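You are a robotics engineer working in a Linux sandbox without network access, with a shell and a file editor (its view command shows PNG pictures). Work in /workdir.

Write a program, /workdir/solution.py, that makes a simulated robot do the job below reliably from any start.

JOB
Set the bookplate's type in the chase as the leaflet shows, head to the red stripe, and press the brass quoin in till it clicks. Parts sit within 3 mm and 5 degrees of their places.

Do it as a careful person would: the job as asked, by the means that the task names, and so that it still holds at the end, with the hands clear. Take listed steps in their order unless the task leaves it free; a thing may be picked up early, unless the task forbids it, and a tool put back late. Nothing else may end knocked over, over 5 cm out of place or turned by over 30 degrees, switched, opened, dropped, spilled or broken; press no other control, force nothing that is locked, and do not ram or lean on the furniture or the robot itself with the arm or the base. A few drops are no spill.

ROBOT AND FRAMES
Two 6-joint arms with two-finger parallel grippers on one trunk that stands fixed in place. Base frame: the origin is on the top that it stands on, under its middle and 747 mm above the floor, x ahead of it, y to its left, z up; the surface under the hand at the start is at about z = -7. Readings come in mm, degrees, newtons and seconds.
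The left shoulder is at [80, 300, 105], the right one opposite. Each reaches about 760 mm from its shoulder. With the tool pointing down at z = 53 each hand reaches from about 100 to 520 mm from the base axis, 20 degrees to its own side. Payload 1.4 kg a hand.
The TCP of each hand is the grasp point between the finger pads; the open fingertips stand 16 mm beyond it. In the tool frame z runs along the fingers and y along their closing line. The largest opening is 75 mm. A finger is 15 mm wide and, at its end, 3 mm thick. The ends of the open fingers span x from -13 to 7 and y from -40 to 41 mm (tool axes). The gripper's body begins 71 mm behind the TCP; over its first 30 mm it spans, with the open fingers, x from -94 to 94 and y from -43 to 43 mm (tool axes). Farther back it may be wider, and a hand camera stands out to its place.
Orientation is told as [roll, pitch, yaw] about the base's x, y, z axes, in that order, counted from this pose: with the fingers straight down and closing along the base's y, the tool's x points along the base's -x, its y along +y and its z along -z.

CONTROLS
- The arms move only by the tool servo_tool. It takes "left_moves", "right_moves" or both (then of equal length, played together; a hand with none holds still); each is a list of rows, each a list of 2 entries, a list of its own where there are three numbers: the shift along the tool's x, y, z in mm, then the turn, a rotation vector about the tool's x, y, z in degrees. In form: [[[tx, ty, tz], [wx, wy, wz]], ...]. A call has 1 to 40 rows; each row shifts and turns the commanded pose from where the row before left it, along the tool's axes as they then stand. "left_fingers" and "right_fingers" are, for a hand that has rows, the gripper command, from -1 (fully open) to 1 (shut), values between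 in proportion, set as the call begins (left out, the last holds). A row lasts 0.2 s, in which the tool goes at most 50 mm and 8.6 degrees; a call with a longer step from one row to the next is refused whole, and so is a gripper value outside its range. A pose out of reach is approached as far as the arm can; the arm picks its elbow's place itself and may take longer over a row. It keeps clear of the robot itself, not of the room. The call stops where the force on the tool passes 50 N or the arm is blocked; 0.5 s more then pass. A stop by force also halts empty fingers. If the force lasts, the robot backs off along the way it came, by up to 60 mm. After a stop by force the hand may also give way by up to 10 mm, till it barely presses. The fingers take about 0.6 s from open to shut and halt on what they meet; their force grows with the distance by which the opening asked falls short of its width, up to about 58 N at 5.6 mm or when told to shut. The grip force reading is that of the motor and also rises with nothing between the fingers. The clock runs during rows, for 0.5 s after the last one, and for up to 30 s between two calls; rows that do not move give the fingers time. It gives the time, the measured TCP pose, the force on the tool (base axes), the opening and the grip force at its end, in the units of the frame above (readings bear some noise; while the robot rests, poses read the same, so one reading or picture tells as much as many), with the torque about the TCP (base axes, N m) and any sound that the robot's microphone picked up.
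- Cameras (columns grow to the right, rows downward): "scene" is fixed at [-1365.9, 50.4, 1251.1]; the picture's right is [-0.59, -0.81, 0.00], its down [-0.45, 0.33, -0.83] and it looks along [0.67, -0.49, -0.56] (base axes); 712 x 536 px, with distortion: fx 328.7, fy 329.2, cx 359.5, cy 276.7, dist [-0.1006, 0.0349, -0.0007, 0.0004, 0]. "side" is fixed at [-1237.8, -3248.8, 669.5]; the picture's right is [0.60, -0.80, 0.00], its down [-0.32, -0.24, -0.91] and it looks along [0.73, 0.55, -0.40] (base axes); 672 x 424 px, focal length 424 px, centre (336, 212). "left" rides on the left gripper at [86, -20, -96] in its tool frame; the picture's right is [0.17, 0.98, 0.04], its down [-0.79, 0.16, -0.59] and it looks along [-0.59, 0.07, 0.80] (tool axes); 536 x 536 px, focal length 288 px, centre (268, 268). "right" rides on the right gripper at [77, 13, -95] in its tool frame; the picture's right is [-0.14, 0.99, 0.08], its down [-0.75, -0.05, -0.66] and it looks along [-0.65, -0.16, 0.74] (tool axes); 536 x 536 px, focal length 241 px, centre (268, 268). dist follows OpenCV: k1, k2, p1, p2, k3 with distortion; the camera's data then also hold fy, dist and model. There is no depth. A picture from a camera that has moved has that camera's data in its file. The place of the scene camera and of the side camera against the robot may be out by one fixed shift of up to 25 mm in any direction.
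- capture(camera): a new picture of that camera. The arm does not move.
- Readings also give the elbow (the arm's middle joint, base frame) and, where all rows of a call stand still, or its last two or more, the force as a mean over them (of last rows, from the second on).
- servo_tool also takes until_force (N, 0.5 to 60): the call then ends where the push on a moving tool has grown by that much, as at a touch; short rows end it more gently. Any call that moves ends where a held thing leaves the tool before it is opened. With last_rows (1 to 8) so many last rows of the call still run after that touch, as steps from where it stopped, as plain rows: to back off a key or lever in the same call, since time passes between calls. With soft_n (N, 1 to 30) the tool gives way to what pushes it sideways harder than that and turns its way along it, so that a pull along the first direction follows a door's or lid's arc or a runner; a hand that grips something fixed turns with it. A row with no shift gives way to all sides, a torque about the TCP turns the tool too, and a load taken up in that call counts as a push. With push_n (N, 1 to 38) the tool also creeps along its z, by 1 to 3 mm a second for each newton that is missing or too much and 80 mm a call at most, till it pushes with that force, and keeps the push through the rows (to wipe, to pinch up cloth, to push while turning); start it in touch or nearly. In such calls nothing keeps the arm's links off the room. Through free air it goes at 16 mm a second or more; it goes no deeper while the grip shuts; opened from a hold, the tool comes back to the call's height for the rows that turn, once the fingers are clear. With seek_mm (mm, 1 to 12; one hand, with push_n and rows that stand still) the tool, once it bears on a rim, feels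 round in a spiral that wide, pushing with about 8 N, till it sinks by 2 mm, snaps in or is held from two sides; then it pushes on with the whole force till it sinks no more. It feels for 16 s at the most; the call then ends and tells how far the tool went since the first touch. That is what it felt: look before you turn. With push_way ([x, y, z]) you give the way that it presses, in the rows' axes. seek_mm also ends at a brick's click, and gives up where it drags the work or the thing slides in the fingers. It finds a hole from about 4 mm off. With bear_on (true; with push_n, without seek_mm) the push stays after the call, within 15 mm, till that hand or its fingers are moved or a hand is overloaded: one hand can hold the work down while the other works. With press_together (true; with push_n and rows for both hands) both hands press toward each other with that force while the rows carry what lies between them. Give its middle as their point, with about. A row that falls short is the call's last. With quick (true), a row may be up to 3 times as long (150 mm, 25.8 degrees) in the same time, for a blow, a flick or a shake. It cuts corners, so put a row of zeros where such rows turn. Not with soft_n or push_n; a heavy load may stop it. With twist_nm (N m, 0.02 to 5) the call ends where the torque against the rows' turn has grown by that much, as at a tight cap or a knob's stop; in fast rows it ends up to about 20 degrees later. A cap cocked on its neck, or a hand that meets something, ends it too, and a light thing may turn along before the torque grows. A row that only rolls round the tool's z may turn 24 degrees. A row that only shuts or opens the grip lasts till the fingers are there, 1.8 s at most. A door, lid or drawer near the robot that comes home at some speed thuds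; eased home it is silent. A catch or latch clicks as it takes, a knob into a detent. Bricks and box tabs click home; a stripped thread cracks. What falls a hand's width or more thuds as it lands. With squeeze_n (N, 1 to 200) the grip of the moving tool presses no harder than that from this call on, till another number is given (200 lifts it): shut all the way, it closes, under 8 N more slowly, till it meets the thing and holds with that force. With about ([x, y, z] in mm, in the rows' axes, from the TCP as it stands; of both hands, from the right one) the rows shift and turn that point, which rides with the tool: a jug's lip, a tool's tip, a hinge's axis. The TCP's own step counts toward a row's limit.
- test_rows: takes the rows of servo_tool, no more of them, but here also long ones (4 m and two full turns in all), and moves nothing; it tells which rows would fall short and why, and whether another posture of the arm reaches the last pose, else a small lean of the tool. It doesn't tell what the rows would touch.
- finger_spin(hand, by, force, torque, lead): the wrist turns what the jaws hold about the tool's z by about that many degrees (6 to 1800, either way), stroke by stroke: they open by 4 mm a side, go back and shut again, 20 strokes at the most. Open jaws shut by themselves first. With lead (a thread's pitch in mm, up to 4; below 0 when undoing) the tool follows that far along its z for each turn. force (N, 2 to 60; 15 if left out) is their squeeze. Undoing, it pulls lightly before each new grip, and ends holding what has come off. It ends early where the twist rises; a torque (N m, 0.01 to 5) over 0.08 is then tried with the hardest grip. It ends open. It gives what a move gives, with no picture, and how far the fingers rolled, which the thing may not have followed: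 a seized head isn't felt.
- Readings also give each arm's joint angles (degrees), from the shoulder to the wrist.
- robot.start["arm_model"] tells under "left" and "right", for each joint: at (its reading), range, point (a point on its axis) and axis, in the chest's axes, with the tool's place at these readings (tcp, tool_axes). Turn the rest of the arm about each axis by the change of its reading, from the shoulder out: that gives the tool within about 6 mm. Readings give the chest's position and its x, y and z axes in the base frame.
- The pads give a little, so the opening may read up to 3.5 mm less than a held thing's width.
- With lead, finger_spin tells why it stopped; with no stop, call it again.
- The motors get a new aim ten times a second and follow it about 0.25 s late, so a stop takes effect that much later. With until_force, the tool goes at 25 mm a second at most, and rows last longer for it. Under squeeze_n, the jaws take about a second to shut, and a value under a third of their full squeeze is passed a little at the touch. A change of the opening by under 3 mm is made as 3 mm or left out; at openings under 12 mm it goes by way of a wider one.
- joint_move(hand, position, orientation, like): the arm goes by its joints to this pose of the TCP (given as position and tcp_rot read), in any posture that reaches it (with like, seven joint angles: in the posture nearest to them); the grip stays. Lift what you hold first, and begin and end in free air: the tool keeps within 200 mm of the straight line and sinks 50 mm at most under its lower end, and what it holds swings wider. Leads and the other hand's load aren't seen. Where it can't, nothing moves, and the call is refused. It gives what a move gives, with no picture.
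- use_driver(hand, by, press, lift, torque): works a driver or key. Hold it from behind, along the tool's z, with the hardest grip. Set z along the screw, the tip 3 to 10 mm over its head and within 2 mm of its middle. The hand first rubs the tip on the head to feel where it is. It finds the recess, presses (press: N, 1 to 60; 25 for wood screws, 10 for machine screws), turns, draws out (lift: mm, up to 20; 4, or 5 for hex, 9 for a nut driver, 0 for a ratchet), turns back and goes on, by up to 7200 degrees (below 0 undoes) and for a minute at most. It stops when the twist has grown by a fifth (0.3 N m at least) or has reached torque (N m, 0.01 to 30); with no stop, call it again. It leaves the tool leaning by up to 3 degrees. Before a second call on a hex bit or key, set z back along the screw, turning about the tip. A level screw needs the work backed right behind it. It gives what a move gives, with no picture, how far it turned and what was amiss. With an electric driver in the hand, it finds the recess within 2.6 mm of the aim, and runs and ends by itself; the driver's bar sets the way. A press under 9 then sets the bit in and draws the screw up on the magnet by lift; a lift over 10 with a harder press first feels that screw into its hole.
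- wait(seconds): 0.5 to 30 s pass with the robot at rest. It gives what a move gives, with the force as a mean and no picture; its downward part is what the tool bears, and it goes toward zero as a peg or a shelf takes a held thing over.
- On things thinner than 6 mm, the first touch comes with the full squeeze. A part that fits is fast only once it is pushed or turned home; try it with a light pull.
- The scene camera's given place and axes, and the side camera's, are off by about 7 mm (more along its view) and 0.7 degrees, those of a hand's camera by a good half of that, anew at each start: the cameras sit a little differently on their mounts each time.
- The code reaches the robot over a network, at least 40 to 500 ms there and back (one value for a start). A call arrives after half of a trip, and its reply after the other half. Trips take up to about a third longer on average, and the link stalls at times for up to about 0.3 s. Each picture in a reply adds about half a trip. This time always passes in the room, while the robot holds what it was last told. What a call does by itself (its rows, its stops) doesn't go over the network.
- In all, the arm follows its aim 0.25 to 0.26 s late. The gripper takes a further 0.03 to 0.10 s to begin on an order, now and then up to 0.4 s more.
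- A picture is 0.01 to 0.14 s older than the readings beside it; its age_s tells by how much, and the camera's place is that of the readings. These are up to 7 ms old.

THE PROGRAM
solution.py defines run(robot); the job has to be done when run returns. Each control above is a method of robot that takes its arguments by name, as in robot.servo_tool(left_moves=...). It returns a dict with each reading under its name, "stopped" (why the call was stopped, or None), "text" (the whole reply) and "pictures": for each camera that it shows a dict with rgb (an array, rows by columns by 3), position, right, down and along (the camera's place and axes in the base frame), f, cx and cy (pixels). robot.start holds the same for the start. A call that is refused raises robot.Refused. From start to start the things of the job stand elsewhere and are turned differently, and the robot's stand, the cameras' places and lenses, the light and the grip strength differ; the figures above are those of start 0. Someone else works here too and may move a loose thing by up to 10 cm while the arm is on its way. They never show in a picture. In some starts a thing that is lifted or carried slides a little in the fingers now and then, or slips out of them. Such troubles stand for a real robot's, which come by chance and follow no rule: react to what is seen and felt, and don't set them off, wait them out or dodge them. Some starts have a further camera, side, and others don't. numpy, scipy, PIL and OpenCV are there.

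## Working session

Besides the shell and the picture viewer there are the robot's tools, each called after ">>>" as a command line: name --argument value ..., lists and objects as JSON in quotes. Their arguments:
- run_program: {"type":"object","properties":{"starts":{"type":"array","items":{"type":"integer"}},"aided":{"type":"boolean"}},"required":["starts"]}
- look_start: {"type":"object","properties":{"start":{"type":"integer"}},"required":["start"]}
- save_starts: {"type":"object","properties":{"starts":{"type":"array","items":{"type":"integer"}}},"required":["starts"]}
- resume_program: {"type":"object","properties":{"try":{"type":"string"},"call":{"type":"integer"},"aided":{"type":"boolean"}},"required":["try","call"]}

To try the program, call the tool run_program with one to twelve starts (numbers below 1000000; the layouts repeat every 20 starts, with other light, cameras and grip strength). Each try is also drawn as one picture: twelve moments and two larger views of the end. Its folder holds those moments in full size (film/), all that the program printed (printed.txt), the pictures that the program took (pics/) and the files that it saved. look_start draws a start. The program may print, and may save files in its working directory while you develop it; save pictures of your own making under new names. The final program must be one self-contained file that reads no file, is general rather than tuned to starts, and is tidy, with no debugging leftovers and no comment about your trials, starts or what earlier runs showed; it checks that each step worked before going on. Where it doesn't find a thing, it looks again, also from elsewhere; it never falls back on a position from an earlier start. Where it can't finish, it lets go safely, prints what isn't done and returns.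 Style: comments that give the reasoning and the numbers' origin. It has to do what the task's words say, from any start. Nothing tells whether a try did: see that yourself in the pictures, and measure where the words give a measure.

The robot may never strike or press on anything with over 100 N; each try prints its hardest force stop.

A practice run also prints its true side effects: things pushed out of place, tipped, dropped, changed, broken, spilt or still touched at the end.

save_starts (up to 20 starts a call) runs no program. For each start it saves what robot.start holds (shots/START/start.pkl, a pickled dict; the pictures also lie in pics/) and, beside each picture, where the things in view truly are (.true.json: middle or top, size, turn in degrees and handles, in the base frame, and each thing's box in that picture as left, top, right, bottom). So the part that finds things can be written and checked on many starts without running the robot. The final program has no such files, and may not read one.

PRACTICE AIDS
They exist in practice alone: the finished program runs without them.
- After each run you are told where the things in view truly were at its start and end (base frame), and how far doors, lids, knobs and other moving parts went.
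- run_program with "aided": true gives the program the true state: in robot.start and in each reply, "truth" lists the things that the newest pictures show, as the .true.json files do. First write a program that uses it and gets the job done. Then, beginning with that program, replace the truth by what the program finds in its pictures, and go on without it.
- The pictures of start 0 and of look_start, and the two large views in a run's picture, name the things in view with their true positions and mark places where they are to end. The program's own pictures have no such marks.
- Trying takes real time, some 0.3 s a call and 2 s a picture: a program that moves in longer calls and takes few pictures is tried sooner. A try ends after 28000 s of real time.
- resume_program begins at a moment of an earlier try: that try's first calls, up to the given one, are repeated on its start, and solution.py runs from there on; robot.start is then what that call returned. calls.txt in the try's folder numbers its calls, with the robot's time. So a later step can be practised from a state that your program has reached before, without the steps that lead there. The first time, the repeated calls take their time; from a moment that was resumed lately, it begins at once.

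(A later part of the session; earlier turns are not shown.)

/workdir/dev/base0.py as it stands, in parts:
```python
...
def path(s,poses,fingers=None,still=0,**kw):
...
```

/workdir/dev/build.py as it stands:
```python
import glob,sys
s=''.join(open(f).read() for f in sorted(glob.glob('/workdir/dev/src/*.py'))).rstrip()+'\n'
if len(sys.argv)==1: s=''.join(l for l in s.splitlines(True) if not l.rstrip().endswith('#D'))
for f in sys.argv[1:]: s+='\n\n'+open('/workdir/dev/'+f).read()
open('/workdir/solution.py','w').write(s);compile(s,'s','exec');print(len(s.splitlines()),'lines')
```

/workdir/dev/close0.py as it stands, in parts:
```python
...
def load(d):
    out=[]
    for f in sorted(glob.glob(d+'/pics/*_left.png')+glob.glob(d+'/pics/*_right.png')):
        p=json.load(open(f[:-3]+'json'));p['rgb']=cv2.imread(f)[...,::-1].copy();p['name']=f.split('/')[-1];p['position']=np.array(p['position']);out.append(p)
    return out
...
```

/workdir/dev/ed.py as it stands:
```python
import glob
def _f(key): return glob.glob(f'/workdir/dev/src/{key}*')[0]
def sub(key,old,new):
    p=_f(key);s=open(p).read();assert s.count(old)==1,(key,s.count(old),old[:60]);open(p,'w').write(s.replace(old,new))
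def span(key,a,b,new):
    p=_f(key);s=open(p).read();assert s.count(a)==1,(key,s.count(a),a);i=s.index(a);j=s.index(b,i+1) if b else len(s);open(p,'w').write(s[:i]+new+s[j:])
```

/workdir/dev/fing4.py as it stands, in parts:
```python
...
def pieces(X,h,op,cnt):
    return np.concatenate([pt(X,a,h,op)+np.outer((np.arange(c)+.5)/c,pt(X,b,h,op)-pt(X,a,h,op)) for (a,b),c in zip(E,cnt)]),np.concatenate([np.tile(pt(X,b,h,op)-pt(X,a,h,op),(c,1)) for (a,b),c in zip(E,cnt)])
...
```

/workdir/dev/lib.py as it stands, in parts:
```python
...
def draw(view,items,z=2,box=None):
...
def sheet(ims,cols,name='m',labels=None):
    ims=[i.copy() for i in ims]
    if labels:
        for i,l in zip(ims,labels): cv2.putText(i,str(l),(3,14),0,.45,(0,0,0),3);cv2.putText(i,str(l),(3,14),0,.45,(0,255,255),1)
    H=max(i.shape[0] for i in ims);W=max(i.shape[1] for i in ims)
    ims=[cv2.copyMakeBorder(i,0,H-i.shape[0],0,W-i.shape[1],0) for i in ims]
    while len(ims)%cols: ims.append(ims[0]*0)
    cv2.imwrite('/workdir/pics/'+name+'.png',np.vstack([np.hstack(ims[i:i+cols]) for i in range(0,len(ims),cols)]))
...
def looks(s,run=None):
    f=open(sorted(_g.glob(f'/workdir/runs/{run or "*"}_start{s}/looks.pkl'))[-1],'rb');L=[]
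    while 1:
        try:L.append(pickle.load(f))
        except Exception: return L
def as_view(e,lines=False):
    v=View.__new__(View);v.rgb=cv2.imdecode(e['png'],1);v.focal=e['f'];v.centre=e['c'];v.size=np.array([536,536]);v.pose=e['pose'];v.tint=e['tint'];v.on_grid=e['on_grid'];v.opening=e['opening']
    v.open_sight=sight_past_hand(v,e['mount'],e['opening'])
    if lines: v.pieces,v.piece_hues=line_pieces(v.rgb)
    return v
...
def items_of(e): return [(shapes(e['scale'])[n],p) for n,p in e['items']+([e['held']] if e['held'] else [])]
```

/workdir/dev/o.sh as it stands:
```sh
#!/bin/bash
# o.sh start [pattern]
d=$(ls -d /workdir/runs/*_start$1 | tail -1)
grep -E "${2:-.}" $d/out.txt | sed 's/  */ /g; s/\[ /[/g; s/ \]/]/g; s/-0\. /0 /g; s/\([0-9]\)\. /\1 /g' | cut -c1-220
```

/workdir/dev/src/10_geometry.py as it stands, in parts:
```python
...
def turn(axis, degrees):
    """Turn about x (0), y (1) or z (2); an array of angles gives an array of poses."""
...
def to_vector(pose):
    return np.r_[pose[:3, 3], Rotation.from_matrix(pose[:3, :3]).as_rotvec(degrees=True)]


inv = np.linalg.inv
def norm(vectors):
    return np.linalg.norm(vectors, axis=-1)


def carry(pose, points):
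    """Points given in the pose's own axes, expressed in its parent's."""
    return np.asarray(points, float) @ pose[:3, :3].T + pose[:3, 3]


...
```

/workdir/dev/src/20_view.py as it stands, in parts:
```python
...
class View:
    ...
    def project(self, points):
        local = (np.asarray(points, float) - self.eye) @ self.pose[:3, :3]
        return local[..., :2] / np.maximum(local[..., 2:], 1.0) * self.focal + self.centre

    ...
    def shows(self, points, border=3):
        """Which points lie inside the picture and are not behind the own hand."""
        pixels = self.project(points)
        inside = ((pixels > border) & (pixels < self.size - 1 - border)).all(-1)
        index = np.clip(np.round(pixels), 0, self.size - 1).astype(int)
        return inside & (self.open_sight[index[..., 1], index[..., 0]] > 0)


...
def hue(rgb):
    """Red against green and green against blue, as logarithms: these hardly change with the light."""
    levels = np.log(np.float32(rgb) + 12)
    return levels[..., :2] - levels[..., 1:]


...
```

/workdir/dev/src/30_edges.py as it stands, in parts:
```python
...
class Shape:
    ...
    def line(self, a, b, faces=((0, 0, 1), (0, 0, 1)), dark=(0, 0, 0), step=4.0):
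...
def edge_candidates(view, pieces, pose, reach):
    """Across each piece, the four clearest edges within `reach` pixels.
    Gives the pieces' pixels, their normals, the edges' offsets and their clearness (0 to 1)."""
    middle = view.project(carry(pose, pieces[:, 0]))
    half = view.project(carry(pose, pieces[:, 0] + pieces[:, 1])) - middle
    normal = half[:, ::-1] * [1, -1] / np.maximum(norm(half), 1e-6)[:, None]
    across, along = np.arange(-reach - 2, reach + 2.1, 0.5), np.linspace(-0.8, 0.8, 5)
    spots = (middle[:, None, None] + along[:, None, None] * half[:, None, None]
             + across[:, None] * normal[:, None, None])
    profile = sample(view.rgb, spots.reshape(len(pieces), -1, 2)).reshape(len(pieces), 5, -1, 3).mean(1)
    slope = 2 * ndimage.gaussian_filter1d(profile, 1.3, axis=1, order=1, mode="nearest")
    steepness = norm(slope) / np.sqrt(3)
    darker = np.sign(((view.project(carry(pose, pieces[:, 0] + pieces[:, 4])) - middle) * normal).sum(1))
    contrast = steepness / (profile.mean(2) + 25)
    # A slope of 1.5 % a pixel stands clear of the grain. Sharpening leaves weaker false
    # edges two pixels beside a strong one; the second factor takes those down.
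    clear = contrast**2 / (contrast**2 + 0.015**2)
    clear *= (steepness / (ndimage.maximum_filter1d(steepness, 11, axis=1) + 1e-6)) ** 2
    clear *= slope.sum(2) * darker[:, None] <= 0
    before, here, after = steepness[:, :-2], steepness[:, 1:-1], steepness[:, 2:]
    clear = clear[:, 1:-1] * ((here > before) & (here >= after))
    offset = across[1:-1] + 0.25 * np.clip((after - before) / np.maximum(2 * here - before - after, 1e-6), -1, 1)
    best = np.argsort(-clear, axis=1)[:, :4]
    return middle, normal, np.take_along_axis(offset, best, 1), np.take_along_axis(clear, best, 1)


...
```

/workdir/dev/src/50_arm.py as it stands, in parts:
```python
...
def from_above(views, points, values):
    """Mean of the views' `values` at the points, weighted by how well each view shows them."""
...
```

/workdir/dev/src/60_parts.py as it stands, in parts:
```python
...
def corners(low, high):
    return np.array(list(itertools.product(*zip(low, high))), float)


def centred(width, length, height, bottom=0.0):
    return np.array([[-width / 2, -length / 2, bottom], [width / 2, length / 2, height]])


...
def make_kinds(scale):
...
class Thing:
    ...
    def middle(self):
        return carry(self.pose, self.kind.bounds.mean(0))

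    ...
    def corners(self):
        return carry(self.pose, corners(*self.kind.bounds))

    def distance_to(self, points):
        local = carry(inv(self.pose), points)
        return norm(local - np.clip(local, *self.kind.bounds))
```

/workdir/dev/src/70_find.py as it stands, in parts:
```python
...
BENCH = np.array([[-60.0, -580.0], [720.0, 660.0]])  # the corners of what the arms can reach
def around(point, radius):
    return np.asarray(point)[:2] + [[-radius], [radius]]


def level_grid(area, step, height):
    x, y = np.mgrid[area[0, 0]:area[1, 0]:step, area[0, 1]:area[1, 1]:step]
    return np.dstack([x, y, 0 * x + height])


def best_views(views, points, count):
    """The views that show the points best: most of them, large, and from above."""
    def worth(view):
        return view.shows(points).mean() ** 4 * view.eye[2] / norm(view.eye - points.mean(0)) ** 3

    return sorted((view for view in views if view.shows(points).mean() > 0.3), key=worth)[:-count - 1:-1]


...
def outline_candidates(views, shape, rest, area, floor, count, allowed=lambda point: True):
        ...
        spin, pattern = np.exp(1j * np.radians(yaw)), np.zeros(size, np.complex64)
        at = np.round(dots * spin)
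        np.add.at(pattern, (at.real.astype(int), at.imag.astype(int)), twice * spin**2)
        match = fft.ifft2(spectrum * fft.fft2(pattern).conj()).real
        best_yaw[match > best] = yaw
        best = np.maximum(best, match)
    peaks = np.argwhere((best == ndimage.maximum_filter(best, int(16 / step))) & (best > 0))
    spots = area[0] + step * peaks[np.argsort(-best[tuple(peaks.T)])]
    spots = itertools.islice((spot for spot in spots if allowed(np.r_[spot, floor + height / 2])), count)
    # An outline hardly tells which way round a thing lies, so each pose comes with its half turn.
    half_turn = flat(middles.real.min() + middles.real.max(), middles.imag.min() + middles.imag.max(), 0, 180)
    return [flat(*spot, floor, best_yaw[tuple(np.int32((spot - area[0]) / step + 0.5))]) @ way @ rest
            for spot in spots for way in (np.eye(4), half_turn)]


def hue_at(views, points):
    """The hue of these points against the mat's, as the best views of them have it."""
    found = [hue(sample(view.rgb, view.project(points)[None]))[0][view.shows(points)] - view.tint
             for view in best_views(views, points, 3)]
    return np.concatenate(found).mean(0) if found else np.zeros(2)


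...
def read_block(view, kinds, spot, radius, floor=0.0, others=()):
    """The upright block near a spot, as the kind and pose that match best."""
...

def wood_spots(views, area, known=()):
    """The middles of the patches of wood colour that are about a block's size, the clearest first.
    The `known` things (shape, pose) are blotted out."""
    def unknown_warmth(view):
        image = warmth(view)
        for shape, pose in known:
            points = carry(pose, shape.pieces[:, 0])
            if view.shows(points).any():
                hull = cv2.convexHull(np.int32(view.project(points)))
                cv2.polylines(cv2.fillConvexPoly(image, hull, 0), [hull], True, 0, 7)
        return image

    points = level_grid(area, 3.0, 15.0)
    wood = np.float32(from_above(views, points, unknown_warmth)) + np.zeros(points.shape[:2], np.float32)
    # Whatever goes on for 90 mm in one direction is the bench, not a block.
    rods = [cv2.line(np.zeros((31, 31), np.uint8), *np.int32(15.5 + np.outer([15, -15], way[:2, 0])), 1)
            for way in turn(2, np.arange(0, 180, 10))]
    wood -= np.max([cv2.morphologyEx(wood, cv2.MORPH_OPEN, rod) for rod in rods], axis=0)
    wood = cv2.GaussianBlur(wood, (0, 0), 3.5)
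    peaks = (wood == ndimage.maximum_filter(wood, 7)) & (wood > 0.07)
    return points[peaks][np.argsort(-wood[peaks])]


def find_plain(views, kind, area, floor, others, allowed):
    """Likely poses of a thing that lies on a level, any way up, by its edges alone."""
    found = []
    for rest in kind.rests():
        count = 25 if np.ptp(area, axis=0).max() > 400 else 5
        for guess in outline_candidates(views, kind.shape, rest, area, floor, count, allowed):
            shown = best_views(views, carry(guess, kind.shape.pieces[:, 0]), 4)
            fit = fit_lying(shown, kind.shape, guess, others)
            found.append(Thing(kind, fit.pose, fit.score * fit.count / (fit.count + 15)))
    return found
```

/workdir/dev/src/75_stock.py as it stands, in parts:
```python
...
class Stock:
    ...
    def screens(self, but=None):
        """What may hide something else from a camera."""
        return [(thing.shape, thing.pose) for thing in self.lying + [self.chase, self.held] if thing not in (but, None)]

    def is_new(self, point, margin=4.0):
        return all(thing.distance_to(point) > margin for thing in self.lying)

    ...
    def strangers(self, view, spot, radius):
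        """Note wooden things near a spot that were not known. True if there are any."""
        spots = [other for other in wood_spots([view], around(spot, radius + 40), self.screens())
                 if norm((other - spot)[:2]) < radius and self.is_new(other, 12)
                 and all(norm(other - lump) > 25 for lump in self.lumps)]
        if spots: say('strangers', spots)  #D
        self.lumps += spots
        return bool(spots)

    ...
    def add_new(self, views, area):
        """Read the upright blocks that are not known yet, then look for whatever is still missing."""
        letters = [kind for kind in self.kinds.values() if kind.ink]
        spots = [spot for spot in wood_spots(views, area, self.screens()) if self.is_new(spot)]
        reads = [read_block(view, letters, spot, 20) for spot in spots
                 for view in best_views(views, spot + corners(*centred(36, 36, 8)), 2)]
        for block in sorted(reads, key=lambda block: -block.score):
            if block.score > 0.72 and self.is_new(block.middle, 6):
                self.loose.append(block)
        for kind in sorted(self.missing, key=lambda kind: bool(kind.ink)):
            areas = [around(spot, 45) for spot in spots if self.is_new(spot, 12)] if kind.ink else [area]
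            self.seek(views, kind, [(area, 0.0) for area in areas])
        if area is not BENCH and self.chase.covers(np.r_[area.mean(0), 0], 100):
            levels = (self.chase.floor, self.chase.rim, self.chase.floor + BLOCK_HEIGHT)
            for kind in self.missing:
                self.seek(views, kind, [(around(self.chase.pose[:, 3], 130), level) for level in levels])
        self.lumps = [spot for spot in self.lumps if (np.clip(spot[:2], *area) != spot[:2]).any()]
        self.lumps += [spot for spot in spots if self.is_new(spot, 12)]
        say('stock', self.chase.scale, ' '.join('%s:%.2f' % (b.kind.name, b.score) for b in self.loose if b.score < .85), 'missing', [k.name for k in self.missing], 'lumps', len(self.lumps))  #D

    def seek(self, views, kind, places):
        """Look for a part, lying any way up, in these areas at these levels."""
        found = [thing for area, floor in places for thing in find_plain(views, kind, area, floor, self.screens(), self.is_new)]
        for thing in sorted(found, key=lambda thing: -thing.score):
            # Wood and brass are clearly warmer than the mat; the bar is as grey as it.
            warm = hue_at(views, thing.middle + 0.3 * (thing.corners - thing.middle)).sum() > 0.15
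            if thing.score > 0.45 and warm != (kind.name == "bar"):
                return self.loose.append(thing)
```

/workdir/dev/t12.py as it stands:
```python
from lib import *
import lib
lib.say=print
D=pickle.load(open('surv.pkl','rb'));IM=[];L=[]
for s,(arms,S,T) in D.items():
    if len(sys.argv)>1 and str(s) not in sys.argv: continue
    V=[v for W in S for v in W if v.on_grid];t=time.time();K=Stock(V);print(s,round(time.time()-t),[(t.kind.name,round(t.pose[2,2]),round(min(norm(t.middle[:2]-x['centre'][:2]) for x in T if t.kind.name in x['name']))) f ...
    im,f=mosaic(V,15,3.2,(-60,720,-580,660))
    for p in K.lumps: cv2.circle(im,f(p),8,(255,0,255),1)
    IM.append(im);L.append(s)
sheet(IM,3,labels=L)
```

View /workdir/pics/m.png

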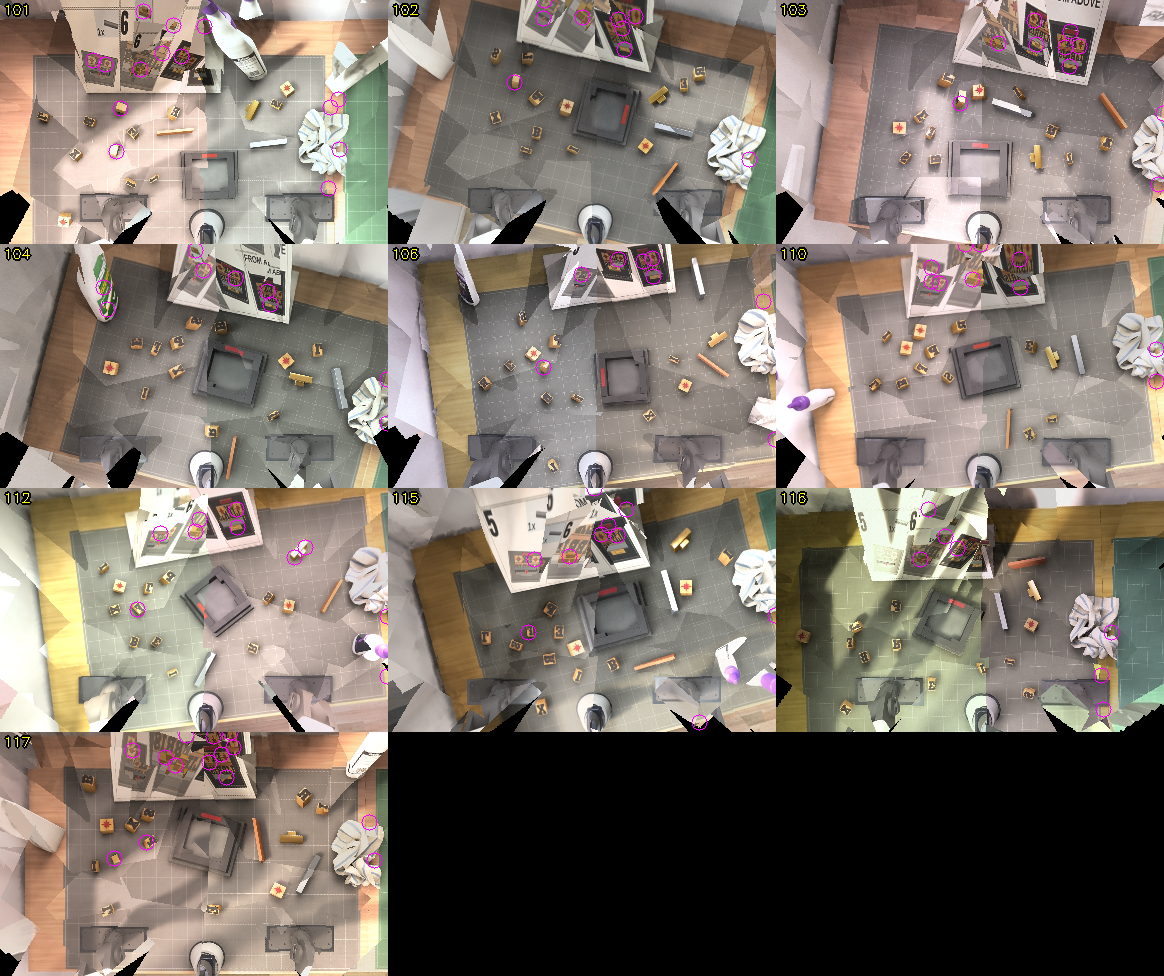

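```bash
cd /workdir/dev; cat > /tmp/e.py <<'E'
import sys;sys.path.insert(0,'/workdir/dev')
from ed import *
span('70','def wood_spots(','def find_plain(','''def inkiness(view):
    """How much less yellow than wood each pixel is: black or red ink, where a block stands on the bare bench."""
    return np.clip(0.5 - hue(view.rgb)[..., 1] + np.float32(view.tint[1]), 0, 0.5)


def patches(views, area, feature, known):
    """The middles of the patches of about a block's size in which a feature stands out, the clearest
    first. The `known` things (shape, pose) are blotted out."""
    def blotted(view):
        image = feature(view)
        for shape, pose in known:
            points = carry(pose, shape.pieces[:, 0])
            if view.shows(points).any():
                hull = cv2.convexHull(np.int32(view.project(points)))
                cv2.polylines(cv2.fillConvexPoly(image, hull, 0), [hull], True, 0, 7)
        return image

    points = level_grid(area, 3.0, 15.0)
    level = np.float32(from_above(views, points, blotted) + 0 * points[..., 0])
    # Whatever goes on for 90 mm in some direction is the ground, not a block.
    rods = [cv2.line(np.zeros((31, 31), np.uint8), *np.int32(15.5 + np.outer([15, -15], way[:2, 0])), 1)
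            for way in turn(2, np.arange(0, 180, 10))]
    level -= np.max([cv2.morphologyEx(level, cv2.MORPH_OPEN, rod) for rod in rods], axis=0)
    level = cv2.GaussianBlur(level, (0, 0), 3.5)
    peaks = (level == ndimage.maximum_filter(level, 7)) & (level > 0.06)
    return points[peaks][np.argsort(-level[peaks])]


''')
sub('75','wood_spots([view], around(spot, radius + 40), self.screens())','patches([view], around(spot, radius + 40), warmth, self.screens())')
span('75','''        letters = [kind for kind''','''        for kind in sorted(self.missing''','''        spots = patches(views, area, warmth, self.screens())
        self.read(views, spots)
        if any(kind.ink for kind in self.missing):
            self.read(views, patches(views, area, inkiness, self.screens()))
''')
span('75','''    def seek(self, views''',None,'''    def read(self, views, spots):
        letters = [kind for kind in self.kinds.values() if kind.ink]
        reads = [read_block(view, letters, spot, 20) for spot in spots if self.is_new(spot)
                 for view in best_views(views, spot + corners(*centred(36, 36, 8)), 2)]
        for block in sorted(reads, key=lambda block: -block.score):
            if block.score > 0.72 and self.is_new(block.middle, 6):
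                self.loose.append(block)

    def seek(self, views, kind, places):
        """Look for a part, lying any way up, in these areas at these levels."""
        found = [thing for area, floor in places for thing in find_plain(views, kind, area, floor, self.screens(), self.is_new)]
        for thing in found:
            # Wood and brass are mostly warmer than what is round them; the bar is as grey as the mat.
            inner, outer = (hue_at(views, thing.middle + share * (thing.corners - thing.middle)) for share in (0.3, [2, 2, 0]))
            thing.score += np.clip(0.3 * (inner - outer).sum() - 0.04, -0.05, 0.05) * (-1 if kind.name == "bar" else 1)
        self.loose += sorted((thing for thing in found if thing.score > 0.5), key=lambda thing: thing.score)[-1:]


''')
E
python3 /tmp/e.py; python3 t12.py 112 116 115 102
```

```text
stock 0.98104996159004 P:0.82 reglet:0.85 bar:0.81 quoin:0.67 missing [] lumps 9
102 18 [('reglet', 1, 6), ('bar', 1, 8), ('quoin', 0, 8)]
stock 0.9280140136927444 bar:0.83 quoin:0.62 missing [] lumps 8
112 17 [('reglet', 1, 14), ('bar', 1, 295), ('quoin', 0, 13)]
stock 1.0631261723244756 S:0.82 L:0.81 P:0.79 I:0.73 reglet:0.79 bar:0.82 quoin:0.71 missing [] lumps 13
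115 19 [('reglet', 1, 8), ('bar', 1, 11), ('quoin', 0, 12)]
stock 0.9389683144205593 P:0.79 bar:0.85 quoin:0.70 missing ['star'] lumps 8
116 27 [('reglet', 1, 3), ('bar', 1, 3), ('quoin', 0, 2)]
```

```bash
cd /workdir/dev; cat > /tmp/a.py <<'E'
import sys;sys.path.insert(0,'/workdir/dev')
from lib import *
D=pickle.load(open('surv.pkl','rb'))
arms,S,T=D[112];V=[v for W in S for v in W if v.on_grid];K=make_kinds(.928)
F=sorted(find_plain(V,K['bar'],BENCH,0.,[],lambda p:True),key=lambda t:-t.score)
print([(t.middle.round(),round(t.pose[2,2]),round(float(t.score),2)) for t in F[:12:2]])
IM=[]
for t in (F[0],F[2]):
  for v in best_views(V,t.corners,2): IM.append(draw(v,[(t.shape,t.pose)],2,(v.project(t.middle),70)))
arms,S,T=D[116];V=[v for W in S for v in W if v.on_grid];K=make_kinds(.939);c=[x['centre'] for x in T if 'star' in x['name']];print(c)
c=np.array(max(c,key=lambda c:c[1]))
for f in (warmth,inkiness):
    P=patches(V,BENCH,f,[]);print(len(P),P[norm(P-c).argmin()])
for v in best_views(V,c+corners(*centred(36,36,8)),4):
    b=read_block(v,[k for k in K.values() if k.ink],c,20);print(b.kind.name,b.score);IM.append(draw(v,[],4,(v.project(c),35)))
sheet(IM,4)
E
python3 /tmp/a.py
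```

```text
[(array([141.,   5.,   9.]), 1, 0.7), (array([  -2., -181.,    8.]), 0, 0.5), (array([  -5., -152.,    8.]), 0, 0.49), (array([  -4., -160.,    9.]), 1, 0.45), (array([  -2., -174.,    9.]), 1, 0.44), (array([  -9., -121.,    8.]), 0, 0.42)]
[[281.0, -155.0, 6.0], [241.0, 577.0, 6.0]]
22 [222. 416.  15.]Traceback (most recent call last):
  File "/tmp/a.py", line 13, in <module>
    P=patches(V,BENCH,f,[]);print(len(P),P[norm(P-c).argmin()])
                                           ~~~~~~~~~~~~~~~~^^
ValueError: attempt to get argmin of an empty sequence
```

View /workdir/pics/m.png

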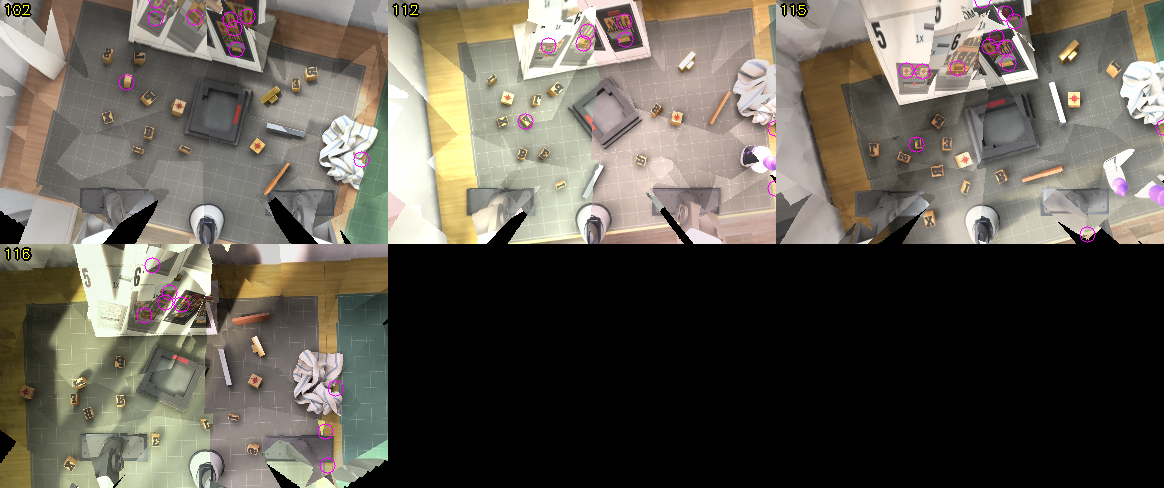

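```bash
cd /workdir/dev; cat > /tmp/e.py <<'E'
import sys;sys.path.insert(0,'/workdir/dev')
from ed import *
span('70','def inkiness(','def patches(','''def contrast(view):
    """How much the brightness changes round each pixel: a letter stands out even on the wooden bench."""
    return cv2.morphologyEx(np.log(np.float32(view.rgb[..., 1]) + 20), cv2.MORPH_GRADIENT, np.ones((5, 5)))


''')
sub('75','inkiness','contrast')
sub('75','''        return all(thing.distance_to(point) > margin for thing in self.lying)''','''        """True if nothing known takes up this point."""
        local, boxes = carry(inv(self.chase.pose), point), self.chase.shape.boxes
        in_chase = ((local > boxes[:, 0]) & (local < boxes[:, 1])).all(1).any()
        return not in_chase and all(thing.distance_to(point) > margin for thing in self.lying)''')
sub('70','allowed(np.r_[spot, floor + height / 2])','allowed(np.r_[spot, floor + 8])')
E
python3 /tmp/e.py; python3 t12.py 112 116; python3 build.py dbg.py
```

```text
stock 0.9280140136927444 bar:0.75 quoin:0.62 missing [] lumps 8
112 18 [('reglet', 1, 14), ('bar', 1, 11), ('quoin', 0, 13)]
stock 0.9389683144205593 P:0.79 star:0.79 bar:0.85 quoin:0.70 missing [] lumps 8
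116 27 [('reglet', 1, 3), ('bar', 1, 3), ('quoin', 0, 2)]
2044 lines
```

>>> run_program --starts '[112,103]'

```text
start 112: the program ran to its end; ended at 749 s after 440 calls; force stops 0; side effects: none; picture: runs/017_start112/film.png
truly, at the start (base frame, mm): type chase middle [353.0, -40.0, 6.0], turned 38.0 degrees; star block middle [333.0, -268.0, 6.0], turned 169.0 degrees; letter e block middle [219.0, 157.0, 6.0], turned 55.0 degrees; letter x block middle [324.0, 289.0, 6.0], turned -163.0 degrees; star block middle [398.0, 274.0, 6.0], turned -107.0 degrees; letter l block middle [392.0, 181.0, 6.0], turned 79.0 degrees; letter i block middle [457.0, 324.0, 6.0], turned 40.0 degrees; letter b block middle [219.0, 227.0, 6.0], turned 71.0 degrees; letter r block middle [197.0, -152.0, 6.0], turned 159.0 degrees; letter i block middle [119.0, 105.0, 6.0], turned 24.0 degrees; letter s block middle [360.0, -202.0, 6.0], turned -126.0 degrees; wooden reglet middle [363.0, -406.0, 4.0], turned 150.0 degrees; metal furniture bar middle [131.0, 1.0, 4.0], turned -29.0 degrees; spring quoin middle [513.0, -305.0, 3.0], turned -42.0 degrees; letter f block middle [327.0, 214.0, 7.0], turned -50.0 degrees; letter p block middle [425.0, 119.0, 6.0], turned -131.0 degrees
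truly, at the end (base frame, mm): type chase middle [353.0, -40.0, 6.0], turned 38.0 degrees; star block middle [363.0, 13.0, 16.0], turned -142.0 degrees; letter e block middle [341.0, -4.0, 16.0], turned 38.0 degrees; letter x block middle [322.0, -19.0, 16.0], turned 38.0 degrees; star block middle [298.0, -37.0, 16.0], turned -142.0 degrees; letter l block middle [393.0, -14.0, 16.0], turned 38.0 degrees; letter i block middle [329.0, -64.0, 16.0], turned -142.0 degrees; letter b block middle [365.0, -36.0, 16.0], turned 38.0 degrees; letter r block middle [345.0, -51.0, 16.0], turned 38.0 degrees; letter i block middle [380.0, -25.0, 16.0], turned -142.0 degrees; letter s block middle [317.0, -74.0, 16.0], turned 38.0 degrees; wooden reglet middle [343.0, -28.0, 15.0], turned -142.0 degrees; metal furniture bar middle [370.0, -62.0, 15.0], turned -142.0 degrees; spring quoin middle [380.0, -75.0, 21.0], turned -142.0 degrees; glue bottle middle [210.0, -501.0, 83.0], turned 168.0 degrees; letter f block middle [327.0, 214.0, 7.0], turned -50.0 degrees

start 103: the program ran to its end; ended at 1195 s after 531 calls; force stops 0; side effects: none; picture: runs/017_start103/film.png
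truly, at the start (base frame, mm): type chase middle [197.0, 12.0, 3.0], turned -92.0 degrees; star block middle [328.0, 270.0, 3.0], turned -92.0 degrees; letter e block middle [365.0, 200.0, 3.0], turned 38.0 degrees; letter x block middle [277.0, -394.0, 3.0], turned -109.0 degrees; star block middle [443.0, 15.0, 3.0], turned 93.0 degrees; letter l block middle [481.0, 117.0, 3.0], turned 159.0 degrees; letter i block middle [439.0, -114.0, 3.0], turned -57.0 degrees; letter b block middle [227.0, 154.0, 3.0], turned -175.0 degrees; letter r block middle [316.0, -219.0, 3.0], turned 66.0 degrees; letter i block middle [228.0, -276.0, 3.0], turned 98.0 degrees; wooden reglet middle [380.0, -416.0, 1.0], turned -144.0 degrees; metal furniture bar middle [389.0, -94.0, 1.0], turned 71.0 degrees; spring quoin middle [233.0, -167.0, -1.0], turned -175.0 degrees; letter f block middle [313.0, 168.0, 3.0], turned -121.0 degrees; letter p block middle [419.0, 72.0, 6.0], turned -83.0 degrees; bookplate leaflet middle [604.0, -141.0, 127.0], turned -101.0 degrees
truly, at the end (base frame, mm): type chase middle [197.0, 12.0, 3.0], turned -92.0 degrees; star block middle [237.0, -35.0, 15.0], turned 88.0 degrees; letter e block middle [238.0, -3.0, 15.0], turned -92.0 degrees; letter x block middle [239.0, 24.0, 15.0], turned -92.0 degrees; star block middle [240.0, 58.0, 15.0], turned 88.0 degrees; letter l block middle [191.0, -42.0, 15.0], turned -92.0 degrees; letter i block middle [194.0, 50.0, 15.0], turned 88.0 degrees; letter b block middle [192.0, -2.0, 15.0], turned -92.0 degrees; letter r block middle [193.0, 27.0, 15.0], turned -91.0 degrees; letter i block middle [192.0, -23.0, 15.0], turned -92.0 degrees; letter s block middle [195.0, 69.0, 15.0], turned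 -92.0 degrees; wooden reglet middle [216.0, 12.0, 13.0], turned -92.0 degrees; metal furniture bar middle [372.0, -29.0, 1.0], turned 131.0 degrees; spring quoin middle [233.0, -167.0, -1.0], turned -175.0 degrees; letter p block middle [414.0, 74.0, 6.0], turned 167.0 degrees; bookplate leaflet middle [604.0, -141.0, 127.0], turned -101.0 degrees
Not done: no way was found to take the B
```

```bash
cd /workdir/dev; for s in 112 103; do ./o.sh $s 'stock|Trouble|short|strang|gone|Error'; done
```

```text
 34 67 stock 0.93 bar:0.74 quoin:0.61 missing [] lumps 9
 81 161 Trouble the E is not where it was ['advance', 'bring_on', 'see_loose']
 88 174 gone []
 88 174 stock 0.93 bar:0.74 quoin:0.61 E:0.75 missing [] lumps 9
 34 72 stock 1.05 F:0.77 quoin:0.81 missing [] lumps 11
276 541 short 2.33 0.15 [72.65 49.36 43.61 76.49 -15.82 -66.68] [72.65 48.57 45.54 75.22 -15.8 -66.74] ['stopped in row 5 (right hand): the held thing left the tool; the commanded pose is now the measured one']
276 541 Trouble the right arm fell short: stopped in row 5 (right hand): the held thing left the tool; the commanded pose is now the measured one ['advance', 'bring_on', 'take', 'move', 'follow']
284 563 gone []
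284 563 stock 1.05 F:0.77 quoin:0.81 B:0.59 missing [] lumps 11
305 617 short 18.49 5.13 [-26.63 35.41 97.14 46.28 -35.89 83.17] [-26.34 34.5 96.32 43.56 -36.74 82.16] []
305 617 Trouble the left arm fell short: None ['advance', 'bring_on', 'take', 'steer', 'move', 'follow']
314 646 gone ['B']
314 646 stock 1.05 F:0.77 quoin:0.81 B:0.66 missing [] lumps 11
451 905 Trouble the bar did not go down ['advance', 'set_in']
465 939 gone ['S', 'I', 'R', 'B', 'I']
465 939 stock 1.05 F:0.77 quoin:0.81 S:0.60 I:0.53 R:0.60 B:0.60 missing ['I'] lumps 11
498 1025 gone ['L']
498 1025 stock 1.05 F:0.77 quoin:0.81 S:0.60 I:0.53 R:0.60 B:0.60 I:0.54 missing ['L'] lumps 15
502 1072 gone []
502 1072 stock 1.05 F:0.77 quoin:0.81 S:0.60 I:0.53 R:0.60 B:0.60 I:0.54 missing ['L'] lumps 15
507 1098 gone []
507 1098 stock 1.05 F:0.77 quoin:0.81 S:0.60 I:0.53 R:0.60 B:0.60 I:0.54 missing ['L'] lumps 13
507 1098 gone []
507 1098 stock 1.05 F:0.77 quoin:0.81 S:0.60 I:0.53 R:0.60 B:0.60 I:0.54 missing ['L'] lumps 5
507 1098 gone []
507 1098 stock 1.05 F:0.77 quoin:0.81 S:0.60 I:0.53 R:0.60 B:0.60 I:0.54 missing ['L'] lumps 4
507 1098 gone []
507 1098 stock 1.05 F:0.77 quoin:0.81 S:0.60 I:0.53 R:0.60 B:0.60 I:0.54 missing ['L'] lumps 4
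512 1122 gone []
512 1122 stock 1.05 F:0.77 quoin:0.81 S:0.60 I:0.53 R:0.60 B:0.60 I:0.54 missing ['L'] lumps 8
518 1150 gone []
518 1150 stock 1.05 F:0.77 quoin:0.81 S:0.60 I:0.53 R:0.60 B:0.60 I:0.54 missing ['L'] lumps 11
518 1150 gone []
518 1150 stock 1.05 F:0.77 quoin:0.81 S:0.60 I:0.53 R:0.60 B:0.60 I:0.54 missing ['L'] lumps 5
518 1150 gone []
518 1150 stock 1.05 F:0.77 quoin:0.81 S:0.60 I:0.53 R:0.60 B:0.60 I:0.54 missing ['L'] lumps 4
520 1162 gone []
520 1162 stock 1.05 F:0.77 quoin:0.81 S:0.60 I:0.53 R:0.60 B:0.60 I:0.54 L:0.52 missing [] lumps 8
520 1162 Trouble no way was found to take the B ['advance', 'bring_on', 'next_step']
523 1173 gone []
523 1173 stock 1.05 F:0.77 quoin:0.81 S:0.60 I:0.53 R:0.60 B:0.60 I:0.54 L:0.52 missing [] lumps 12
523 1173 Trouble no way was found to take the B ['advance', 'bring_on', 'next_step']
531 1194 gone ['L']
531 1194 stock 1.05 F:0.77 quoin:0.81 S:0.60 I:0.53 R:0.60 B:0.60 I:0.54 L:0.51 missing [] lumps 11
531 1194 Trouble no way was found to take the B ['advance', 'bring_on', 'next_step']
```

```bash
cd /workdir/dev; ./o.sh 112 | awk '$1>=318' | cut -c1-190; echo; ./o.sh 103 | awk '$1>=405 && $1<=451'| cut -c1-150
```

```text
320 559 forme S -0.9 -8.9 1 (0.7) I -0.8 -8.9 1 (0.5) R -0.7 -9.1 0 (0.6) B -0.8 -8.8 1 (0.7) I -0.9 -9.2 1 (0.6) L -0.2 -9.7 -0 (0.7)
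320 559 plan bar right 0.36 take 0.12 goal
323 573 see bar True [0.1 -0.2 0 0 0 0.1] 0.89
330 582 took bar 0.87 [-0.2 0.2 -0.3 0.7 -0.4 0.1] 0.0 -0.87
333 589 at [3.5 -19.7 39.5 -0.3 -0.1 0.2] lag [-0.2 0.6 -0.2]
335 592 at [-0.4 -11 25.5 -0.3 -0.1 0.2] lag [-0.5 -0.9 1.1]
337 594 at [1.6 -13.7 26.4 0.1 -0.2 0.1] lag [-1.1 -1.6 0.1]
340 599 at [0.5 0.2 14.8 -0.9 -0.1 0.1] lag [-0.7 2.1 0.4]
345 605 at [3.6 -2.5 19.2 0.1 -4 -0.1] lag [-0.3 -1.1 0.8]
348 609 at [-0.3 -3.6 10.7 0.2 -4.4 -0.1] lag [-2.8 0.2 0.9]
350 612 at [-0.4 -2.9 7.6 -0.3 -0.9 -0.] lag [-2.2 0 -0.]
353 616 at [0 -4.7 -0.2 1.1 -1.1 0.] lag [-1.1 -2.2 -2.3]
357 622 forme S -0.7 0.1 0 (0.8) I -0.7 0.0 0 (0.6) R -0.4 0.0 0 (0.7) B -0.4 -0.0 0 (0.7) I -0.3 0.1 0 (0.5) L 0.2 -0.1 -0 (0.6) bar -0.2 -5.1 -0 (0.9)
357 622 push bar right 1 0.45
364 632 pushed [-0.4 1.9 1.3] [0.18 0.65 -1.8]
368 639 forme S -0.6 -0.2 0 (0.7) I -0.5 -0.3 0 (0.5) R -0.4 -0.3 0 (0.6) B -0.4 -0.3 0 (0.6) I -0.3 -0.3 -1 (0.5) L 0.1 -0.3 1 (0.6) bar -0.1 -0.5 -0 (0.9)
368 639 plan quoin right 3.67 take 1.11 [360 -230.]
370 644 see quoin True [0.1 0 -0.5 0 0.5 0.] 0.73
379 655 took quoin 0.73 [-0.8 2.2 0.4 0.2 0.3 -0.4] -0.0 -0.79
380 657 put [1.77 1.36 inf 1.44 inf]
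387 673 plan quoin right 0.41 take 0.08 goal
389 678 see quoin True [0.8 -2.8 0 0 0 -179.6] 0.74
395 686 took quoin 0.79 [-0.4 -0.5 -0.7 0.3 0 -0.1] 0.0 -0.74
398 691 at [2.9 -9.8 37.5 -0.2 -0.2 -0.3] lag [-0.2 0.5 1.1]
402 696 at [-0.5 -0.7 26.1 -0.1 0.1 -0.1] lag [-0.4 0 0.9]
404 698 at [0.5 -0.4 22.2 0.1 -0.1 -0.1] lag [-0.3 0.2 -0.7]
404 698 21 [-0.4, 1.0, 0.0] []
406 700 at [-0.7 -0.4 17.2 0.1 0 -0.1] lag [0.5 -1.2 0.4]
406 700 18 [-3.2, -1.4, -1.7] []
408 702 at [0.3 -0.6 15.6 0 -0.1 -0.1] lag [-0.2 -0.8 -0.3]
408 702 15 [0.5, 1.1, 0.6] []
410 704 at [-0.5 -0.5 12.4 0.1 0 -0.1] lag [0.4 -0.3 -0.8]
410 704 12 [1.1, 1.1, 0.5] []
412 706 slip [-1 0.1 2.9 0 -1.6 -0.2] 0.65 0.73 1.09 6.5
412 706 at [0.1 -0.6 10.8 0 -0.1 -0.] lag [0 -0.4 -1.4]
412 706 9 [0.1, 0.5, 0.1] []
414 708 at [-0.4 -0.6 5.8 0.1 0 0.] lag [0.5 -0.2 -0.1]
414 708 6 [2.3, 1.1, -0.3] []
416 710 slip [-2.6 0.1 2.7 -0.2 1.1 -0.1] 0.63 0.74 0.86 6.5
416 710 at [-0.4 -0.7 3.7 0.1 0 0.] lag [0.2 -0.5 -0.7]
416 710 3 [0.5, 0.4, 0.5] []
418 712 slip [-1.9 0.1 3.5 -0.2 -0.8 -0.1] 0.62 0.77 1.04 6.5
418 712 at [0.6 -0.7 1.9 0 -0.1 0.] lag [-0.5 -1 -1.4]
418 712 0 [-0.4, -0.8, 0.6] []
420 714 slip [-4.8 0.3 4.8 -0.3 2.2 -0.1] 0.57 0.79 1.57 6.5
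420 714 at [0.4 -0.9 0.2 -0.1 -0.2 -0.] lag [-0.2 -0.5 -2.8]
420 714 -3 [4.9, 2.3, 7.6] ['heard: snap']
422 716 slip [-1.8 0.2 3.6 0 -1 -0.4] 0.54 0.7 1.25 6.5
422 716 at [0.5 -1 0.1 -0.1 -0.5 -0.] lag [-0.3 -0.2 -5.8]
422 716 -6 [5.4, 2.8, 10.6] []
424 718 slip [-3.9 0.3 3.8 -0.1 2.1 -0.3] 0.55 0.77 1.31 6.5
424 718 at [0.8 -1 -0.2 0 -0.9 -0.] lag [-0.1 1 -8.1]
424 718 -9 [3.4, 2.3, 17.2] []
426 720 slip [-3.7 0.2 3.2 -0.1 2.7 -0.4] 0.55 0.76 1.37 6.5
426 720 at [1.1 -1.1 0 -0.2 -1.7 -0.] lag [-0.5 0.4 -10.8]
426 720 -12 [1.3, 0.8, 22.3] []
428 722 slip [-3.4 0.2 3.6 -0.1 1.8 -0.4] 0.55 0.74 1.16 6.5
428 722 at [1 -1.1 -0.3 -0.1 -1.2 -0.] lag [-0.2 -0.1 -14.]
428 722 -15 [-1.6, -1.5, 24.4] []
430 724 slip [-4.2 0.3 4.2 -0.1 2.2 -0.4] 0.53 0.77 1.41 6.5
430 724 at [0.8 -1.1 -0.3 -0.1 -0.9 -0.] lag [-0.9 -1 -2.3]
434 731 forme bar -0.0 -0.6 0 (0.9) quoin 0.8 -1.3 -0 (0.6)
439 743 forme star -0.2 -0.2 0 (0.7) X 0.0 -0.2 -0 (0.6) E 0.0 -0.2 0 (0.6) star 0.2 -0.2 0 (0.7) reglet 0.0 -1.4 -1 (0.5) S -0.5 -0.4 0 (0.6) I -0.4 -0.5 0 (0.5) R -0.2 -0.5 0 (0.6) B -0.2 

406 831 at [7.3 -8 38 0.3 0.9 0.1] lag [0.1 -0.3 -1.]
408 834 at [7.2 -8.2 30.2 0.2 0.7 0.2] lag [0.5 0.4 -0.6]
412 841 at [-0.5 -6.3 -0.2 0.5 -0.5 0.3] lag [-2.3 0.1 -2.4]
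416 848 forme S -1.0 -8.9 1 (0.0) I -0.9 -8.0 -0 (0.7) R -0.8 -7.1 -0 (0.8) B -0.8 -5.4 -0 (0.8) I -0.7 -6.8 -0 (0.6) L -0.7 -7.2 -0 (0.8)
416 848 plan bar right 0.14 take 0.08 goal
419 858 see bar True [0 -0.3 0 0 0 0.1] 0.9
428 870 took bar 0.9 [-1.5 0 -1.6 -0.5 0.6 -0.2] 0.0 -0.58
431 876 at [2.1 -17.6 36.7 0.2 -0.8 -0.3] lag [0.9 -0.7 0.8]
433 879 at [-0.8 -11.8 30.4 0.4 -0.3 -0.5] lag [0.8 -0.3 -0.8]
436 884 at [-0.4 -0.6 16.1 -1.1 0 -0.2] lag [0.3 2.5 1.]
443 893 at [2.8 -3.5 19.9 -0.1 -3.5 -0.] lag [0.9 -0.5 1.6]
446 898 at [-1.1 -2.9 12.3 -0.4 -3.4 -0.1] lag [-1.4 -0.6 1.1]
448 900 at [-1.1 -2.8 11.8 0.4 -0.5 -0.] lag [-1.9 -0.4 -2.7]
451 905 at [-0.8 -2.4 11 2.7 0.2 0.4] lag [-2.3 -4.2 -11.1]
451 905 Trouble the bar did not go down ['advance', 'set_in']
```

```bash
cd /workdir/dev; ./o.sh 112 | awk '$1>=79 && $1<=92' | cut -c1-150;./o.sh 103 | awk '$1>=276 && $1<=350' | grep -v -E 'stock|Trouble|short'| cut -c1-150; cat > w.py <<'E'
# w.py start[:run] name cols radius zoom calls...  : crops round a named thing
from lib import *
import os
if os.path.exists('/workdir/pics/m.png'): os.remove('/workdir/pics/m.png')
cols,r,z=map(int,sys.argv[1:4]);IM=[];N=[]
for a in sys.argv[4:]:
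    if '/' in a: s,name=a.split('/');L=looks(*s.split(':'));continue
    n,_,m=a.rstrip('o').partition('@');e=min(L,key=lambda e:abs(e['n']-int(n)));v=as_view(e);f=min(L,key=lambda e:abs(e['n']-int(m or n)))
    P=[p for k,p in f['items']+([f['held']] if f['held'] else []) if k==name];tool=v.pose@inv(e['mount'])
    c=v.project(min((carry(p,[0,0,10]) for p in P),key=lambda p:norm(p-tool[:3,3])) if P else carry(tool,[0,0,40]))
    IM.append(draw(v,items_of(f) if 'o' in a else [],z,(c,r)));N.append(e['n'])
sheet(IM,cols,labels=N)
E
python3 w.py 4 45 3 112/E 81 81o 103/B 279@286o 281@286o 283@286o 286o 304o 314@316o
```

```text
 79 158 forme star -0.6 -8.3 -0 (0.8) X 0.2 -9.0 -0 (0.7)
 79 158 plan E left 0.21 take 0.09 goal
 81 161 see E True [2.7 6.1 0 0 0 132.] 0.4
 81 161 Trouble the E is not where it was ['advance', 'bring_on', 'see_loose']
 88 174 gone []
 88 174 stock 0.93 bar:0.74 quoin:0.61 E:0.75 missing [] lumps 9
 88 174 plan E left 0.76 take 0.39 goal
 90 183 see E True [-0.2 -0.3 0 0 0 0.5] 0.77
284 563 gone []
284 563 plan B left 4.06 take 0.04 [333.82 -0.7]
286 576 see B True [0 0 0.1 -0.2 0 0.] 0.77
292 585 took B 0.67 [-0.6 0 0.5 0.1 -0.4 -0.3] 0.0 -0.85
293 588 put [0.08 0.5 0.45 1.09 0.93]
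300 603 plan B left 2.94 take 0.67 [340 10.]
302 612 see B True [0 0.3 0.6 -0.4 0 0.] 0.72
314 646 gone ['B']
314 646 plan B right 3.36 take 0.77 [370 -240.]
316 659 see B True [0 -0.1 -0.6 0 0 0.] 0.51
323 669 took B 0.52 [-1.3 0 -0.9 -0.5 0 0.4] -0.0 -0.85
324 672 put [inf inf inf 1.62 inf]
331 689 plan B right 0.24 take 0.18 goal
333 691 see B True [2.7 0.7 0 0 0 -0.6] 0.78
340 701 took B 0.83 [-0.6 -0.2 -0.8 0.1 -0.4 0.1] -0.0 -0.85
343 711 at [3.4 -6.2 40.6 0 -0.4 -0.4] lag [0.4 -0.9 -0.8]
345 713 at [2.4 -7.4 31.1 0.1 -0.6 -0.2] lag [1.4 -0.7 -1.6]
349 720 at [-0.1 -8.1 0 -0.3 -1.4 -0.1] lag [-1.9 -0.1 -2.3]
```

View /workdir/pics/m.png

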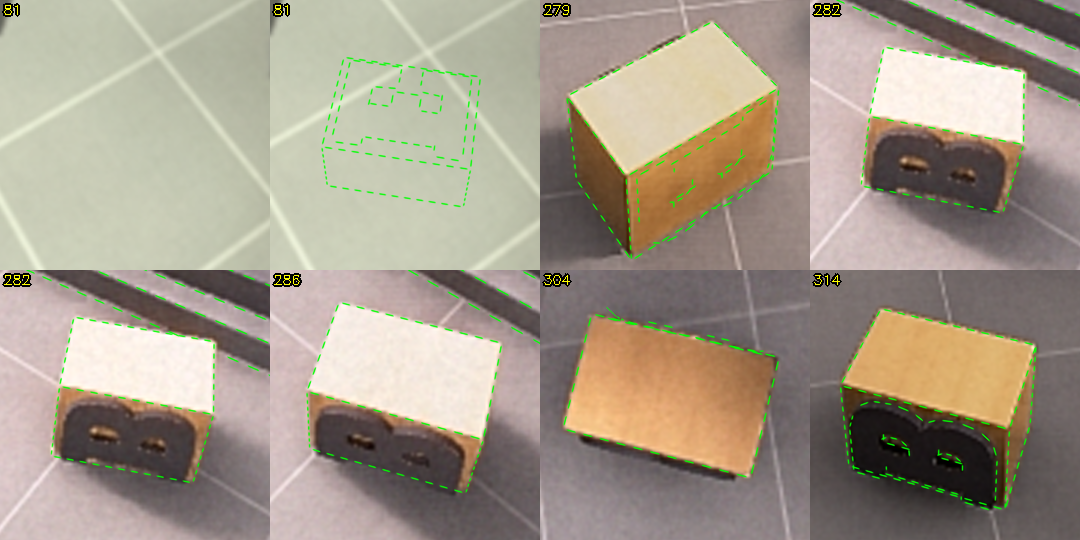

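```bash
cd /workdir/dev; cat > /tmp/a.py <<'E'
import sys;sys.path.insert(0,'/workdir/dev')
from lib import *
L=looks(103);IM=[]
for e in L:
    if 300<e['n']<=316:
        p=[p for k,p in e['items'] if k=='B'][0];tool=e['pose']@inv(e['mount']);print(e['n'],e['side'],e['opening'],e['on_grid'],to_vector(p).round(),tool[:3,3].round(),e['pose'][:3,3].round(),tool[:3,2])
        if len(IM)<3 and e['n']>302: IM.append(draw(as_view(e),items_of(e),1))
sheet(IM[:2],2)
E
python3 /tmp/a.py
```

```text
302 left 51.9 True [334.  -1.  13. -91. -52. -91.] [344.  16.  73.] [347.   4. 201.] [-0.3  -0.52 -0.8 ]
304 left 51.9 True [334.  -0.  13. -91. -52. -91.] [344.  16.  48.] [348.   3. 176.] [-0.31 -0.52 -0.8 ]
309 left 75.1 True [334.  -0.  13. -91. -52. -91.] [334.  16. 101.] [246.  77. 173.] [ 0.2  -0.16 -0.97]
311 left 75.1 True [334.  -0.  13. -91. -52. -91.] [329.  -7. 100.] [378.  21. 215.] [ 0.24  0.09 -0.97]
314 right 75.1 True [334.  -0.  13. -91. -52. -91.] [347. -22. 106.] [ 314. -121.  175.] [ 0.06  0.26 -0.97]
316 right 51.9 True [357.  11.  13.  94.  49. -94.] [349.  -3.  74.] [268. -94.  98.] [ 0.36  0.5  -0.79]
```

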